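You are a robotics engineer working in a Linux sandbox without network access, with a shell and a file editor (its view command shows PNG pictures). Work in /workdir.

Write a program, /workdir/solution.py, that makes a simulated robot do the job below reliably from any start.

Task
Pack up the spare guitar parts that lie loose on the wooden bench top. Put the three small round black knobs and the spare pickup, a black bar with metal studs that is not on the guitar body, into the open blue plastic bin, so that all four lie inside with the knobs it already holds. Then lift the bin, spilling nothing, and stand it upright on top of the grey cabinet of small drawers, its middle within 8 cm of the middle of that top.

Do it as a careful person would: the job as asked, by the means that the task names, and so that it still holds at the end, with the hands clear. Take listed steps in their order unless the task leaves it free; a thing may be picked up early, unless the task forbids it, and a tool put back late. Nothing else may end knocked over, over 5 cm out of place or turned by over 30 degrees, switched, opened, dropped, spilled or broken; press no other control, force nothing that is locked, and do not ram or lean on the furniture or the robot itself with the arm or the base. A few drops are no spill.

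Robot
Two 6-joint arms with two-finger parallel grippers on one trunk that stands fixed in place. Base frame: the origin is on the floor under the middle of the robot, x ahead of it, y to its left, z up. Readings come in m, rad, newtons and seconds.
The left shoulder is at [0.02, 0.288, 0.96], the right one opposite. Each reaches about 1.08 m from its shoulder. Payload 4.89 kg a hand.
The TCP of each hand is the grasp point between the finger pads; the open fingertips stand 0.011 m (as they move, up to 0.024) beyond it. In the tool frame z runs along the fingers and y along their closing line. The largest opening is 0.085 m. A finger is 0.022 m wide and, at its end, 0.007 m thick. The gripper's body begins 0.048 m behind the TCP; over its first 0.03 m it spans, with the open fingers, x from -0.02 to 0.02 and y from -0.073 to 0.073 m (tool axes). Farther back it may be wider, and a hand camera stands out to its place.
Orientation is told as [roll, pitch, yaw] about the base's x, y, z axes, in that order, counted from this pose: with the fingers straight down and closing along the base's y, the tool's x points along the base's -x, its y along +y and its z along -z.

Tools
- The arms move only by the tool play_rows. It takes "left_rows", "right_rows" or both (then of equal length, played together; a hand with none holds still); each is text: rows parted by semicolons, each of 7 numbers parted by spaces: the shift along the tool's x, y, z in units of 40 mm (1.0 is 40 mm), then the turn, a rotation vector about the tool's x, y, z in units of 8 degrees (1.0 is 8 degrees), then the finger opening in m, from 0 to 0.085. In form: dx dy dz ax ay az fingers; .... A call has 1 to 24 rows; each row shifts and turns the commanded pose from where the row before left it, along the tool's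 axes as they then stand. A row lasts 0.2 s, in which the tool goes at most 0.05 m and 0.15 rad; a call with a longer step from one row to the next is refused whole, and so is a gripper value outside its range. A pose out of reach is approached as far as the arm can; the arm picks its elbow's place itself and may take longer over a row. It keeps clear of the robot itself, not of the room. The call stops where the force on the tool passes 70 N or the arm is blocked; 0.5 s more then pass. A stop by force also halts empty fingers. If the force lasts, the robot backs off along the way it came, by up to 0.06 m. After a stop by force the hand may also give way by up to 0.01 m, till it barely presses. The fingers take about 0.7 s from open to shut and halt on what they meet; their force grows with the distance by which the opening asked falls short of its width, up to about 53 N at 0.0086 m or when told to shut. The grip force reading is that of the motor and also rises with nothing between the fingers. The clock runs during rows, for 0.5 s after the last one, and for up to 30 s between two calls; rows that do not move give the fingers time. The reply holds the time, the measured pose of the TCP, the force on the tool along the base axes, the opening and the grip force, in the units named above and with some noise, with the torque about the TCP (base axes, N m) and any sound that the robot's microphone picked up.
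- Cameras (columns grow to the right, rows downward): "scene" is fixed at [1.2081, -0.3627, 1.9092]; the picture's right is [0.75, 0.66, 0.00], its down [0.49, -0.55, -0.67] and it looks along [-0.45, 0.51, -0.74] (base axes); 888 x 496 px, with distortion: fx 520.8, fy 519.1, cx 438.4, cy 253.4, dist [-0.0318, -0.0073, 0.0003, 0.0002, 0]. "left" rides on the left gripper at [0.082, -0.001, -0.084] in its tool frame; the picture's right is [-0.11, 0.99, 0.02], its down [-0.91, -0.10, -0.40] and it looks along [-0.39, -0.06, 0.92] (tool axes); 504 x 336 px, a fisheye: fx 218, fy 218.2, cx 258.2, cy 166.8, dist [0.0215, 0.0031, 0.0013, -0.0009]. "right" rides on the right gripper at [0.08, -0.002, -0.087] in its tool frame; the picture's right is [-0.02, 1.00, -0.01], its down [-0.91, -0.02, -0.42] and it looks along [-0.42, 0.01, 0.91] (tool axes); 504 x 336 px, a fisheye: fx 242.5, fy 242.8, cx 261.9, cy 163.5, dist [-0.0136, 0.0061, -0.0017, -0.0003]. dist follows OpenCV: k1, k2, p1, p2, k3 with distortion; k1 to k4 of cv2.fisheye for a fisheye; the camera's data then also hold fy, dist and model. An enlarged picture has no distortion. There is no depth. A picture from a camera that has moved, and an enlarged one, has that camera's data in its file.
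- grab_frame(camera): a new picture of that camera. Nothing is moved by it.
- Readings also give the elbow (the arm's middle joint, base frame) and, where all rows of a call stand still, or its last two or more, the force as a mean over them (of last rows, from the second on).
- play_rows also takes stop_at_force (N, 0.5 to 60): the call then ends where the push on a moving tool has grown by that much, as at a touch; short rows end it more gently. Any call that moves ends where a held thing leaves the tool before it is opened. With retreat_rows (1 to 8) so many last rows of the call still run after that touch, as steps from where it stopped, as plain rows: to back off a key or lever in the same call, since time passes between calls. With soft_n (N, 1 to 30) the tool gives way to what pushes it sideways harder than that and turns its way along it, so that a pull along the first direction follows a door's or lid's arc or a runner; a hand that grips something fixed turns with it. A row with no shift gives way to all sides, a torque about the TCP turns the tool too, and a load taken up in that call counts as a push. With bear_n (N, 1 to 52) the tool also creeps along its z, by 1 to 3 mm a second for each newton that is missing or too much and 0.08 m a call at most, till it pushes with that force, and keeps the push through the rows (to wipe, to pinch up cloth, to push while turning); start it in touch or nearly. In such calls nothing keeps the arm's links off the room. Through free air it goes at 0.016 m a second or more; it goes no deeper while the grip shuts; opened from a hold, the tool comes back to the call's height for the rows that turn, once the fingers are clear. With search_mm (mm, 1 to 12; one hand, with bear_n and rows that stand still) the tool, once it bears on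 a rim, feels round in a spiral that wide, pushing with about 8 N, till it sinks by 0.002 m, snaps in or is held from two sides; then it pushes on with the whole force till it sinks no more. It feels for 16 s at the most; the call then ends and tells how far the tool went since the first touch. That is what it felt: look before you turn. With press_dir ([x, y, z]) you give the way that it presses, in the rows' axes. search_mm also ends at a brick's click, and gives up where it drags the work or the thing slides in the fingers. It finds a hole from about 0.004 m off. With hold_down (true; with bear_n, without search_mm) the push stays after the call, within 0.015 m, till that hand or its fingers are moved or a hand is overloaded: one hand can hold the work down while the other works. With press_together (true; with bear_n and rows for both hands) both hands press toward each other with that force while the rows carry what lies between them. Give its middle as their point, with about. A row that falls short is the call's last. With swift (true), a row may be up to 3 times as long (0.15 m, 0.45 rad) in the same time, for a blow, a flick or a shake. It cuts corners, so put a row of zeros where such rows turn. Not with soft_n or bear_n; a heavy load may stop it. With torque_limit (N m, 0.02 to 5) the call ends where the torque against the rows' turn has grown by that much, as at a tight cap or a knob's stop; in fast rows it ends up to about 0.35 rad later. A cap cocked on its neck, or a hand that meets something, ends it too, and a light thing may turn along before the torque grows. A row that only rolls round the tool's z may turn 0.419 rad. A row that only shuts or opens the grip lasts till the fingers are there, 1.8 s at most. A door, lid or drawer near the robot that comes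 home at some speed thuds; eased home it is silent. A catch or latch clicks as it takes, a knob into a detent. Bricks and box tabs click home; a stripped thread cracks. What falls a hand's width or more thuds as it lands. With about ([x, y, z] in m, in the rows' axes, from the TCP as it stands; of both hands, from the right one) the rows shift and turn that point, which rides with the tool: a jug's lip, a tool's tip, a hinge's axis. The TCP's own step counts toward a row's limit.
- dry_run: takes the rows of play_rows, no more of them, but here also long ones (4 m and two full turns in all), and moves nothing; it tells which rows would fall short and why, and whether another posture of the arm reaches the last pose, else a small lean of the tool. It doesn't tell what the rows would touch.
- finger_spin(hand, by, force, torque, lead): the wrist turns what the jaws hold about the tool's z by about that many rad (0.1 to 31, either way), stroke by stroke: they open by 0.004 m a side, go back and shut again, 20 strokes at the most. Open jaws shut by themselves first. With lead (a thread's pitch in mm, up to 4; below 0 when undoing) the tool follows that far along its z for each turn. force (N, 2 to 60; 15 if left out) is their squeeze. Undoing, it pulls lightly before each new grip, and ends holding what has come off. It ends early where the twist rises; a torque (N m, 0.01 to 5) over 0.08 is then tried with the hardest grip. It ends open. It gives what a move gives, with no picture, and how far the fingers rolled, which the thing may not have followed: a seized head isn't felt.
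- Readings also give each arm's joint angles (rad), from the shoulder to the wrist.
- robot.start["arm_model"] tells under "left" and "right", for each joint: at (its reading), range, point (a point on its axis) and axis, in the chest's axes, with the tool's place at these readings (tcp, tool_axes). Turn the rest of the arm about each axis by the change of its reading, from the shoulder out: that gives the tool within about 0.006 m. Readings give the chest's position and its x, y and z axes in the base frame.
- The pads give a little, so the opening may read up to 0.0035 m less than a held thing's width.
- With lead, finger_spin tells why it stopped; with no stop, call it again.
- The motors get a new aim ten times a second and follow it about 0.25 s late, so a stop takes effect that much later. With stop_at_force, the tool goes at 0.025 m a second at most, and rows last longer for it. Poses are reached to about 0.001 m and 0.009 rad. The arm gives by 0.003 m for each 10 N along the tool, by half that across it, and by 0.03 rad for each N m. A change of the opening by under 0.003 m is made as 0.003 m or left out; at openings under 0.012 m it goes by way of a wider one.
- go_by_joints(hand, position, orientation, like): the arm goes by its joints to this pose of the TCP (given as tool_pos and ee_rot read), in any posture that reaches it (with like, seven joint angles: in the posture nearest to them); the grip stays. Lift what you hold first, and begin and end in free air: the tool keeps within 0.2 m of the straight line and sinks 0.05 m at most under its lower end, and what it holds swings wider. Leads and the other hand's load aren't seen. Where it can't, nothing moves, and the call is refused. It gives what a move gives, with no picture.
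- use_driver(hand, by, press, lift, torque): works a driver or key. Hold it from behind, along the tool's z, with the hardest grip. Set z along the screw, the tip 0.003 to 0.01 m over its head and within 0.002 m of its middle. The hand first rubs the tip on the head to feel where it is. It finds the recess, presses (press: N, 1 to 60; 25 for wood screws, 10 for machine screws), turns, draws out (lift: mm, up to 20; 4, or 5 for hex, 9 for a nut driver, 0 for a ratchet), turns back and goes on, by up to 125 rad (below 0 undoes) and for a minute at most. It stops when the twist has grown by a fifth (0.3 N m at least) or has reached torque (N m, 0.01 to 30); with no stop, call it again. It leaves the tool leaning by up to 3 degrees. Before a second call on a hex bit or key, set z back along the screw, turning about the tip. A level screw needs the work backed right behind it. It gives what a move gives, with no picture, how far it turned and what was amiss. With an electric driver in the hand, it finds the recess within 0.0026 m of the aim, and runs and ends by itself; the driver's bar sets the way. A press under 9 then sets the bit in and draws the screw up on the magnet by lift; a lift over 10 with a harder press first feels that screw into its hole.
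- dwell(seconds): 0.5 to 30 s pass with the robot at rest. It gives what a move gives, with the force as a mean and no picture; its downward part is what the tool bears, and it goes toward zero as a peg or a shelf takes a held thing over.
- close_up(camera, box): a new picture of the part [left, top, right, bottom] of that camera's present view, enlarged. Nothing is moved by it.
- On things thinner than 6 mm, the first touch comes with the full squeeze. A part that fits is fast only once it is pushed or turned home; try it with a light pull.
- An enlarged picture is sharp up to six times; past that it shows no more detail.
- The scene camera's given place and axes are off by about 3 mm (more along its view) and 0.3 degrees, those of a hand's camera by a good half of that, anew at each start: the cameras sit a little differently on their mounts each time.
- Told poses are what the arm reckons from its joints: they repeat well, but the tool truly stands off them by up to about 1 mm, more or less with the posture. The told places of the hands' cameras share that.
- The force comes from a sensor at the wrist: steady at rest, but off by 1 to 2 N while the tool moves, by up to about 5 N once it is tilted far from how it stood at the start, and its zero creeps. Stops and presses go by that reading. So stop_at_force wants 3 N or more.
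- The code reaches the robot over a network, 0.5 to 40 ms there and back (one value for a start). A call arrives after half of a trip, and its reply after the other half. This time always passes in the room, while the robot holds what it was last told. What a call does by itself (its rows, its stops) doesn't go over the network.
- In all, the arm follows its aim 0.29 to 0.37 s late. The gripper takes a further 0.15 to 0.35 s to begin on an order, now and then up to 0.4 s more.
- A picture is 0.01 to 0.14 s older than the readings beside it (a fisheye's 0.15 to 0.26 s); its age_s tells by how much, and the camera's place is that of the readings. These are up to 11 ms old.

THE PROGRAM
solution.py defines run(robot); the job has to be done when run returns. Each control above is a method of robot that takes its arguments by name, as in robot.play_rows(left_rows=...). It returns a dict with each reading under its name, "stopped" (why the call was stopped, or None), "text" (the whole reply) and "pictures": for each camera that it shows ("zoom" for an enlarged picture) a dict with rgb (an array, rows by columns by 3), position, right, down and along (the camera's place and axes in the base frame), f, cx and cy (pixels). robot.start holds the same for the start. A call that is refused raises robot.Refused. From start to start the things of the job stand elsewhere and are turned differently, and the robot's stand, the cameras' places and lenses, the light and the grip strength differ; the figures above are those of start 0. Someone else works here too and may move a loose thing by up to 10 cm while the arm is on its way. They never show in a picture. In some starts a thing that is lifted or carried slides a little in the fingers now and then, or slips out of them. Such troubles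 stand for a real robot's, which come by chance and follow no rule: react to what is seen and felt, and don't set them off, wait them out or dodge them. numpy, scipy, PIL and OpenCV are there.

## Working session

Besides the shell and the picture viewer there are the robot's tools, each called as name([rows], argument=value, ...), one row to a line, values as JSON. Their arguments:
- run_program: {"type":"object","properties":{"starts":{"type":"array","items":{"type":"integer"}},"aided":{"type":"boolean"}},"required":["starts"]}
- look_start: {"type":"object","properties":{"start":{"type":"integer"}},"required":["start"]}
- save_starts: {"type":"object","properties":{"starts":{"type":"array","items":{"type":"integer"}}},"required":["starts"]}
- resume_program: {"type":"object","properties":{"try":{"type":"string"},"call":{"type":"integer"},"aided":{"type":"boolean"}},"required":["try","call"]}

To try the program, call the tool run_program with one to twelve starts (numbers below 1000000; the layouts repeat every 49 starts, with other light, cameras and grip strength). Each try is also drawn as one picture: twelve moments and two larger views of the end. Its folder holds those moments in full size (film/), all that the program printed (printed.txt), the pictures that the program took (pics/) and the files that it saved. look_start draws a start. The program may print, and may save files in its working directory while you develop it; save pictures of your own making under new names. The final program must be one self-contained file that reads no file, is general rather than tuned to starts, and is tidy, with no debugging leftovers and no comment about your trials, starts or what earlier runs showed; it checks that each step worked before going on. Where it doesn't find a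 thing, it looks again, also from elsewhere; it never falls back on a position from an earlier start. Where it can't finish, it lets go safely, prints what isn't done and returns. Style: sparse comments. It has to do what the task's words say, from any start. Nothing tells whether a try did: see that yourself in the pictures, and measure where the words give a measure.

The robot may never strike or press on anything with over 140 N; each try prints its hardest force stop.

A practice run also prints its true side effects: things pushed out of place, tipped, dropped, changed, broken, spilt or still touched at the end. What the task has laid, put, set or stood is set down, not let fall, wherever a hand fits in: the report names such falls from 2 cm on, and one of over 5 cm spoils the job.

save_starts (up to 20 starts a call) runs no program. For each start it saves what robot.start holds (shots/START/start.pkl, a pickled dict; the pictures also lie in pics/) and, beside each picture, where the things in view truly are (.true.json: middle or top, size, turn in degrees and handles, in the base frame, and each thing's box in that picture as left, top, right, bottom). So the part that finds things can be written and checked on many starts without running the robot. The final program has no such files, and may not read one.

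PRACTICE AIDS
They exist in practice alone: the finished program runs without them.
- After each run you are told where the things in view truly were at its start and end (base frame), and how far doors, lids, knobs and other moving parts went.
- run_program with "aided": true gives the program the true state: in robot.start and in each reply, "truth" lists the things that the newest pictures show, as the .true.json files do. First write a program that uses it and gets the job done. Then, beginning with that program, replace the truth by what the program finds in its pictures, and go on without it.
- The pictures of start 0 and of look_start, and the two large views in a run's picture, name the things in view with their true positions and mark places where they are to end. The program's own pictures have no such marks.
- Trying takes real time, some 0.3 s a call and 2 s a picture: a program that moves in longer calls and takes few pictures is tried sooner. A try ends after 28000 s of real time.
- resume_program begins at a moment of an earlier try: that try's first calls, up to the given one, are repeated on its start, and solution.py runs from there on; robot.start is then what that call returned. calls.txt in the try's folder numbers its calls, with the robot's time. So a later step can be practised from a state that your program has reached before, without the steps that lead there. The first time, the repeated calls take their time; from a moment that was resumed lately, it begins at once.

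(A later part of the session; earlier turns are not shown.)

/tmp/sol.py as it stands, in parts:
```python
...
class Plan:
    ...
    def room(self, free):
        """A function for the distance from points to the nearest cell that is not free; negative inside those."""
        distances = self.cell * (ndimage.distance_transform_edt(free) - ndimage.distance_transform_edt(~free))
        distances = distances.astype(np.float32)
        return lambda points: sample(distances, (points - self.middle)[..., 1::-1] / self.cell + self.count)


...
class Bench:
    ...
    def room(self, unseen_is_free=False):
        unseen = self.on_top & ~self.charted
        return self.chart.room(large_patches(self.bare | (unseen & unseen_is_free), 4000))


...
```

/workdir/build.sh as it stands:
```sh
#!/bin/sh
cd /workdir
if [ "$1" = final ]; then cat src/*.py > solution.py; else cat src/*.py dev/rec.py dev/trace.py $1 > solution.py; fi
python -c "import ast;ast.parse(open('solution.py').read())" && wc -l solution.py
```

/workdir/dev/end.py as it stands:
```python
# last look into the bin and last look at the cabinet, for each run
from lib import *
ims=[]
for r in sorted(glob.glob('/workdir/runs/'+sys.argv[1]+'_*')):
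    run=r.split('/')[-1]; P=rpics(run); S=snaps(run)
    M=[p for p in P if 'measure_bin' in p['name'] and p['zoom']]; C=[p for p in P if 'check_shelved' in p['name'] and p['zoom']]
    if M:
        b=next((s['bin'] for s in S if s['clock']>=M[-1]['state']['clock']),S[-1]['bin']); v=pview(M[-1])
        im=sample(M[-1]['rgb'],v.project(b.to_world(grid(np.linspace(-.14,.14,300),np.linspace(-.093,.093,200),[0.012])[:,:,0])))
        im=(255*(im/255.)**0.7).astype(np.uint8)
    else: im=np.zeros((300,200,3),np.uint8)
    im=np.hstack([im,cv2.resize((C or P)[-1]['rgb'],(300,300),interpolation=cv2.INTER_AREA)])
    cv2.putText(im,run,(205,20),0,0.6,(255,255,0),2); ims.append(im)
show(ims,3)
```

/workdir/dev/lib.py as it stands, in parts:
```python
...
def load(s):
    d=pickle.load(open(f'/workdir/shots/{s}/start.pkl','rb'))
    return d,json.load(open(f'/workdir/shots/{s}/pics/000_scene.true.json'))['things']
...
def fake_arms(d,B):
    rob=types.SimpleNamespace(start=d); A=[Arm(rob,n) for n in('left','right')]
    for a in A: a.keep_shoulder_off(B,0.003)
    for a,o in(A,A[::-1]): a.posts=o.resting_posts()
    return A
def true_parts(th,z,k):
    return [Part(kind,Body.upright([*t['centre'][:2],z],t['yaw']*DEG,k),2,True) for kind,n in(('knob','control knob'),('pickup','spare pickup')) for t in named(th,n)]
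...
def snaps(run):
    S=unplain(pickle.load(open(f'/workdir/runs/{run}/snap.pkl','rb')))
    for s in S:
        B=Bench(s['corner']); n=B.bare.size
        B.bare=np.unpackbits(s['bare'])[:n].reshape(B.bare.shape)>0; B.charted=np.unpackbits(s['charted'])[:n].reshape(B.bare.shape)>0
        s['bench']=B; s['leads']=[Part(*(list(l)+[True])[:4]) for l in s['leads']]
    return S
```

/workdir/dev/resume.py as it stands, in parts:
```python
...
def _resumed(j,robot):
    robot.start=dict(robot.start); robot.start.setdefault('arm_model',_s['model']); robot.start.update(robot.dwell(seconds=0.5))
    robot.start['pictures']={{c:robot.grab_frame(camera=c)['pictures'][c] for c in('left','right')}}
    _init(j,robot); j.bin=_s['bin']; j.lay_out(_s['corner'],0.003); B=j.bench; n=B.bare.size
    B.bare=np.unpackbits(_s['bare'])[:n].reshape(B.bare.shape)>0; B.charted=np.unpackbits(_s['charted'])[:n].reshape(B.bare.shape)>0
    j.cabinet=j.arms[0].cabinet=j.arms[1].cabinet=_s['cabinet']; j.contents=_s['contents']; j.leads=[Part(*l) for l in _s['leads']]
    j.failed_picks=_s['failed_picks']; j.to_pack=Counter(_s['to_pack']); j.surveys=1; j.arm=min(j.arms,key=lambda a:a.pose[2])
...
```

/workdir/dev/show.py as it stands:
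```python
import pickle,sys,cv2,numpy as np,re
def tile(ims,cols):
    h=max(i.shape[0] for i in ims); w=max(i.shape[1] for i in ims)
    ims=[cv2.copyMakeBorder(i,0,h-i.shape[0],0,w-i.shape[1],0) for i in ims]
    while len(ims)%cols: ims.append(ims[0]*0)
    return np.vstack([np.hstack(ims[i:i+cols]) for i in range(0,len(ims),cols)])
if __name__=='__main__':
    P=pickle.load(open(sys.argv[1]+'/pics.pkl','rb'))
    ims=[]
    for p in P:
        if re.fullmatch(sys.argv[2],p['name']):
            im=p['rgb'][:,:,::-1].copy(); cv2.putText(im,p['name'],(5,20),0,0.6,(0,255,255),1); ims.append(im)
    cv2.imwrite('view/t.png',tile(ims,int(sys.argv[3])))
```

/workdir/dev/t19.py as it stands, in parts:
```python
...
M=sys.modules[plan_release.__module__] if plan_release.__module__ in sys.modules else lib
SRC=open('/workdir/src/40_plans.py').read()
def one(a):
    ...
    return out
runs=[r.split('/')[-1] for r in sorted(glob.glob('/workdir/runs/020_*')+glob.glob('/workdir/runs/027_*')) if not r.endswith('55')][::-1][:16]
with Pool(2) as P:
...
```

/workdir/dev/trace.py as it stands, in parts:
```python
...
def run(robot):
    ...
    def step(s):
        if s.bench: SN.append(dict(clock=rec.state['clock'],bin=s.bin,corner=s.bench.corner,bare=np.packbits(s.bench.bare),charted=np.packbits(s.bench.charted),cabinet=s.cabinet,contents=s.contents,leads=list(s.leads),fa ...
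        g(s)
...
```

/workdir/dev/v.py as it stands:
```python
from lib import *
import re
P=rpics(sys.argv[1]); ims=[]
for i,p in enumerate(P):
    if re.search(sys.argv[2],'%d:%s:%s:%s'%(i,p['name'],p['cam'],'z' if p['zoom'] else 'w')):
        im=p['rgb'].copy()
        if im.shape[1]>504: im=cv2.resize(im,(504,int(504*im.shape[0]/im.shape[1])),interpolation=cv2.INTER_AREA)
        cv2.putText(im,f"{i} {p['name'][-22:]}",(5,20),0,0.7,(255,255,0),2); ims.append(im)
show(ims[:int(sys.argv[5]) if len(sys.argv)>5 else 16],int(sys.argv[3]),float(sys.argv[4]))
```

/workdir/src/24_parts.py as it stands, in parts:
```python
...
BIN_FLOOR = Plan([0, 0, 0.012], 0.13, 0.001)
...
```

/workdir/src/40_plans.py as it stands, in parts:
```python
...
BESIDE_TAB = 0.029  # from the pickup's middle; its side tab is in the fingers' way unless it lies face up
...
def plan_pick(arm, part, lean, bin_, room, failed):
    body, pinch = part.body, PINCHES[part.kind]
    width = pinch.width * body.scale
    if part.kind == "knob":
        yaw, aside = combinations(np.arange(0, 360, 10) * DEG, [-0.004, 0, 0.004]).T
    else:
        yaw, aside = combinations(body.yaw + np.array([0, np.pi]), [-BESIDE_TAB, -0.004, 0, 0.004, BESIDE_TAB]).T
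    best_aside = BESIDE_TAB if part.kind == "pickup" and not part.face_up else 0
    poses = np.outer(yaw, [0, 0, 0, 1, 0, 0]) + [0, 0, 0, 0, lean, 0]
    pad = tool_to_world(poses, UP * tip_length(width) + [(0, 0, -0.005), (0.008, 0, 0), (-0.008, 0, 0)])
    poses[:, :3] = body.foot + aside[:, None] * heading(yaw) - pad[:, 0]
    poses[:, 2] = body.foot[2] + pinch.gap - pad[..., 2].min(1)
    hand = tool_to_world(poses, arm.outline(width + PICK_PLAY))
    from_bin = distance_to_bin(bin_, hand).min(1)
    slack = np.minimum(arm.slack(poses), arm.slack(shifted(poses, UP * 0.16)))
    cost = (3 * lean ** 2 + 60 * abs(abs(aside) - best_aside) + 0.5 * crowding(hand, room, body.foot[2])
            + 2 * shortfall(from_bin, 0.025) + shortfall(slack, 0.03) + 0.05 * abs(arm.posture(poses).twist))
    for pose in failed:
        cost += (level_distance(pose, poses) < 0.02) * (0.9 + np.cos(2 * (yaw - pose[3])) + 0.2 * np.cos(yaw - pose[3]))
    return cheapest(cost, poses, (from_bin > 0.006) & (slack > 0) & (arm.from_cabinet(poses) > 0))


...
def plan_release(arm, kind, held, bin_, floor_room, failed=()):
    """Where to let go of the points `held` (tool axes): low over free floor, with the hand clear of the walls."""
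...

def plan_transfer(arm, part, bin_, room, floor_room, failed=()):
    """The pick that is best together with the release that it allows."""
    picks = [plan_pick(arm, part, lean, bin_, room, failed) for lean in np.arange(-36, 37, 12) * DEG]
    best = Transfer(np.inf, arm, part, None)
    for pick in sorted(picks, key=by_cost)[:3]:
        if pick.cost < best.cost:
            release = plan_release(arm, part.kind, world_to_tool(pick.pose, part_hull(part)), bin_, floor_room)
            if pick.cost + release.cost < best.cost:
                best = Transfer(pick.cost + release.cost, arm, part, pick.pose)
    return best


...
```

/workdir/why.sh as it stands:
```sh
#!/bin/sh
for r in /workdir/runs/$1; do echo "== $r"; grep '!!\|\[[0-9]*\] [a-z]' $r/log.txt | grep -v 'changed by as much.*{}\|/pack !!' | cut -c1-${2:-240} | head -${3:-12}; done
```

```bash
cd /workdir/dev && sed -i 's/Part(\*l) for l in _s/Part(*(list(l)+[True])[:4]) for l in _s/' resume.py && grep -o "leads=[^,]*,[^=]*" trace.py; grep -n "def plain" -A6 trace.py | cut -c1-200; cat > t21.py <<'E'
from lib import *
from multiprocessing import Pool
SRC=open('/workdir/src/40_plans.py').read()
def one(run):
    s=int(run.split('start')[1])%49; d,th=load(s); S=[x for x in snaps(run) if x['cabinet']]
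    S=S[min(6,len(S)-1)]; b=S['bin']; A=fake_arms(d,S['bench']); fr=BIN_FLOOR.room(~S['contents'])
    p=true_parts(th,b.foot[2],b.scale)[-1]; out=[]
    for var in ('[0]','[-BESIDE_TAB]','[BESIDE_TAB]','[-BESIDE_TAB,BESIDE_TAB]'):
        G=dict(plan_release.__globals__); exec(SRC.replace('[-BESIDE_TAB, -0.004, 0, 0.004, BESIDE_TAB]',var),G)
        q=p._replace(face_up=var=='[0]')
        t=min((G['plan_transfer'](a,q,b,lambda x:np.full(x.shape[:-1],0.1),fr) for a in A),key=by_cost)
        out.append(round(float(t.cost),1))
    return run,out
runs=[r.split('/')[-1] for r in sorted(glob.glob('/workdir/runs/020_*')+glob.glob('/workdir/runs/027_*')) if not r.endswith('55')][::-1][:14]
with Pool(2) as P:
    for r in P.map(one,runs): print(*r)
E
python t21.py
```

```text
leads=list(s.leads),failed_picks
40:        def plain(x): return ('B',x.foot,x.angles,x.scale) if isinstance(x,Body) else {k:plain(v) for k,v in x.items()} if isinstance(x,dict) else [plain(v) for v in x] if isinstance(x,(list,tuple)
41-        pickle.dump(plain(SN),open('snap.pkl','wb'))
027_start7 [3.3, 2.2, 2.2, 2.2]
027_start38 [0.9, 0.4, 0.8, 0.8]
027_start37 [1.4, 0.8, 0.9, 0.9]
027_start36 [1.1, 0.7, 1.5, 1.5]
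027_start35 [1.9, 1.4, 1.3, 1.3]
027_start34 [2.4, 1.3, 2.5, 1.3]
027_start33 [1.4, 0.7, 1.9, 0.7]
027_start2 [1.9, 1.9, 1.7, 2.0]
027_start0 [1.3, 0.8, 0.9, 0.9]
020_start32 [0.9, 0.5, 0.9, 0.9]
020_start31 [1.3, 1.3, 1.3, 1.3]
020_start30 [0.9, 0.2, 0.3, 0.3]
020_start29 [1.4, 0.9, 0.9, 0.9]
020_start28 [1.5, 0.7, 0.9, 0.9]
```

```bash
cd /workdir/dev && python resume.py 029_start56 283 'dict(pickup=1)' && cd .. && ./build.sh /tmp/res.py; awk 'length>120' src/*.py
```

```text
282.9 ['157 282.9 s dwell\n', '158 282.9 s grab_frame\n', '159 282.9 s close_up\n']
1763 solution.py
```

resume_program(try="029_start56", call=159)

```text
start 56: the program ran to its end; ended at 462 s after 98 calls; force stops 0; side effects: none; picture: runs/030_start56/film.png
truly, at the start (base frame, m): control knob middle [0.327, 0.054, 0.895], turned -140.0 degrees; knob bin middle [0.605, -0.175, 0.952], turned -64.0 degrees; control knob middle [0.256, 0.194, 0.895], turned 117.0 degrees; control knob middle [0.407, -0.066, 0.895], turned 169.0 degrees; spare pickup middle [0.546, 0.055, 0.896], turned 40.0 degrees; parts cabinet top top [0.989, 0.622, 1.201], turned -47.0 degrees
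truly, at the end (base frame, m): knob bin middle [0.964, 0.625, 1.267], turned 78.0 degrees; sanding block middle [1.093, 0.532, 1.531], turned -48.0 degrees; potentiometer middle [0.846, 0.707, 1.143], turned -47.0 degrees
truly, parts that move: E tuning key turns from 0 (shut) to 360 (open) degrees: -0 at the start, -0 to -0 on the way, -0 at the end; A tuning key turns from 0 (shut) to 360 (open) degrees: -0 at the start, -0 to -0 on the way, -0 at the end; D tuning key turns from 0 (shut) to 360 (open) degrees: -0 at the start, -0 to -0 on the way, -0 at the end; G tuning key turns from 0 (shut) to 360 (open) degrees: -0 at the start, -0 to -0 on the way, -0 at the end; winder crank turns from 0 (shut) to 360 (open) degrees: 0 at the start, 0 to 0 on the way, 0 at the end; winder bobbin turns from 0 (shut) to 360 (open) degrees: 0 at the start, 0 to 0 on the way, 0 at the end; top left parts cabinet drawer slides from 0 (shut) to 131 (open) mm: 0 at the start, 0 to 0 on the way, 0 at the end; top second parts cabinet drawer slides from 0 (shut) to 131 (open) mm: 0 at the start, 0 to 0 on the way, 0 at the end
The bin is packed and stands on the cabinet.
```

```bash
cd /workdir && grep -v "bin B\|measure_bin\|let_go\|survey" runs/030_start56/log.txt | cut -c1-170 | head -30; cd dev; python v.py 030_start56 '(pick|put_in_bin|measure_bin|check_shelved):(left|right)' 4 0.8
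```

```text
  349 p26 /pack_next_part/scan (. [0.591 0.007 0.887] 0.32 0.13 [-0. -0. -1.]) -> (p[0.591 0.007 46]1.53) 
  349 p26 /pack_next_part/transfer_for  -> (1.5099 right p[0.591 0.007 46]1.53 [ 0.5733 -0.0112  0.9176][ 46. -12.   0.]) cpu 2.2
  366 p28 /pack_next_part/pick/feel_down (right [ 0.5752 -0.0112  0.9176][ 46. -12.   0.]) -> -3.8759e-05 
  367 p28 /pack_next_part/pick/grip (right 0) -> 0.0192 
  370 p28 /pack_next_part/pick  -> None 
  383 p30 /pack_next_part/put_in_bin/feel_down (right [ 0.6371 -0.1363  0.9313][-64. -18.  18.]) -> -0.00012135 
  384 p30 /pack_next_part/put_in_bin/grip (right 0.027734) -> 0.0276 
  387 p30 /pack_next_part/put_in_bin (. pickup .) -> None 
  387 p30 /pack_next_part (.) -> None cpu 15.7
  390 p32 /count_part (.) -> None 
  390 p32 /shelve_bin/plan_shelving  -> (1.4202 left [ 0.5895 -0.0996  0.9989][-154.   50.    0.] [0.9294 0.555  1.311 ][-12.  50.   0.]) cpu 2.7
  390 p32 /shelve_bin/plan_shelving  -> (inf right None None) cpu 2.7
  415 p32 /shelve_bin/carry_bin/grip_bin/feel_down (left [ 0.5895 -0.0996  0.9989][-154.   50.    0.]) -> -0.00010535 
  416 p32 /shelve_bin/carry_bin/grip_bin/upward_force (left) -> 2.1 
  418 p32 /shelve_bin/carry_bin/grip_bin/grip (left 0) -> 0.0031 
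  419 p34 /shelve_bin/carry_bin/grip_bin (. left [ 0.5895 -0.0996  0.9989][-154.   50.    0.]) -> 2.1 
  422 p34 /shelve_bin/carry_bin/upward_force (left) -> -6.2 
   [445] play_rows stopped in row 8 (left hand): the force on the tool changed by as much as was asked; the commanded p {}
  445 p34 /shelve_bin/carry_bin/feel_down (left [0.9294 0.555  1.286 ][-12.  50.   0.]) -> 0.03727 
  450 p34 /shelve_bin/carry_bin/settle (left) -> None 
  453 p34 /shelve_bin/carry_bin/grip (left 0.045) -> 0.0447 
  458 p34 /shelve_bin/carry_bin  -> None 
  458 p34 /shelve_bin (.) -> None cpu 6.1
  461 p37 /check_shelved (.) -> None 
```

View /workdir/view/t.png

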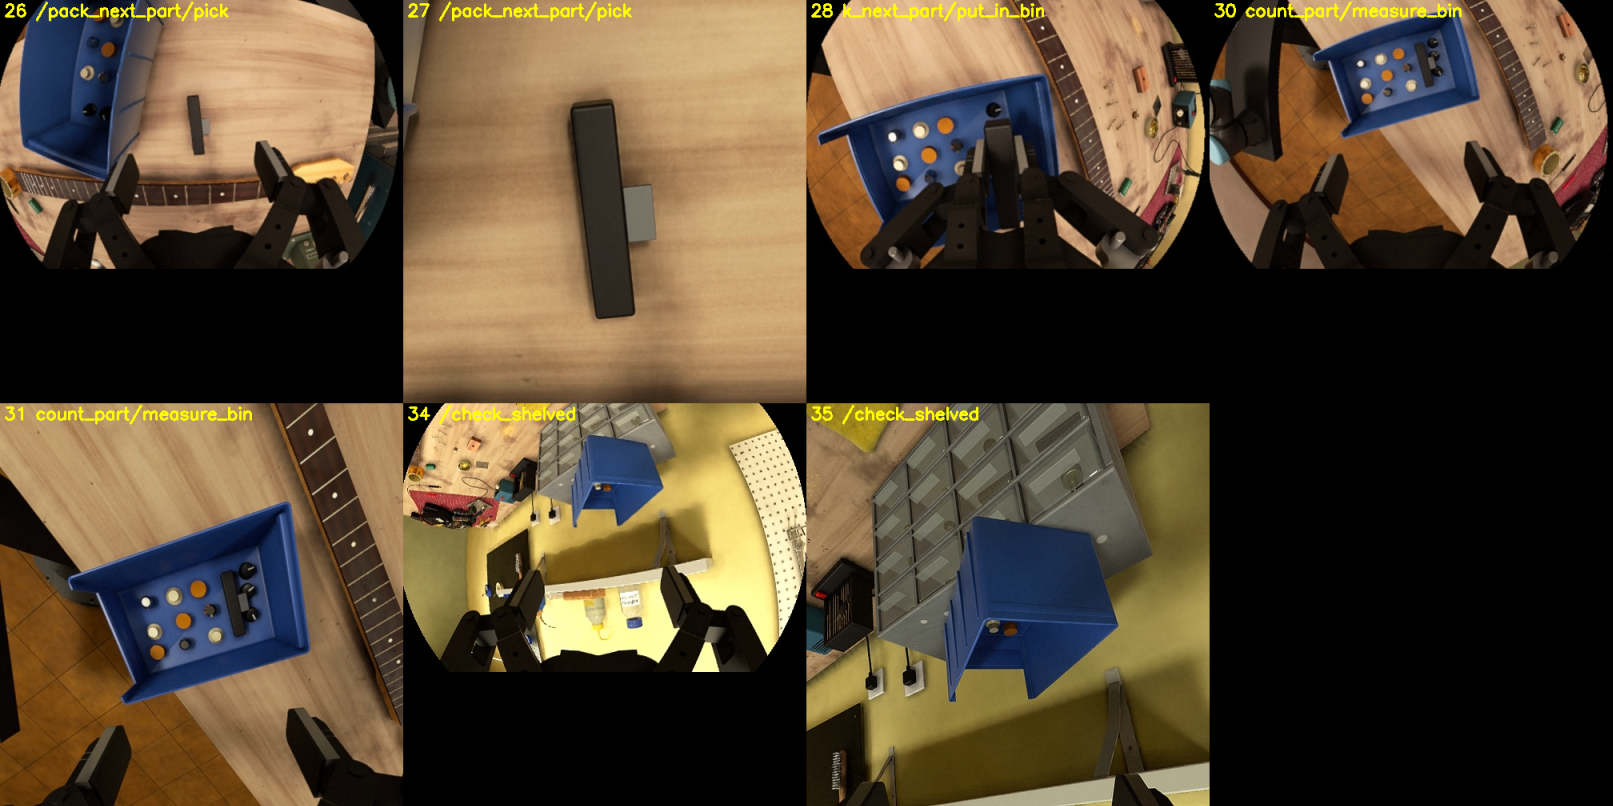

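```bash
cd /workdir/dev; python end.py 029; cd ..; ./why.sh '029_start58' 150 12; ./build.sh
```

```text
== /workdir/runs/029_start58
   [130] play_rows stopped in row 9 (left hand): the held thing left the tool; the commanded pose is now the measured o {'heard': 'thud'}
  130 p32 /pack_next_part/put_in_bin !! what the left hand held has slipped out
  130 p32 /pack_next_part !! what the left hand held has slipped out
        bin !! not seen
1746 solution.py
```

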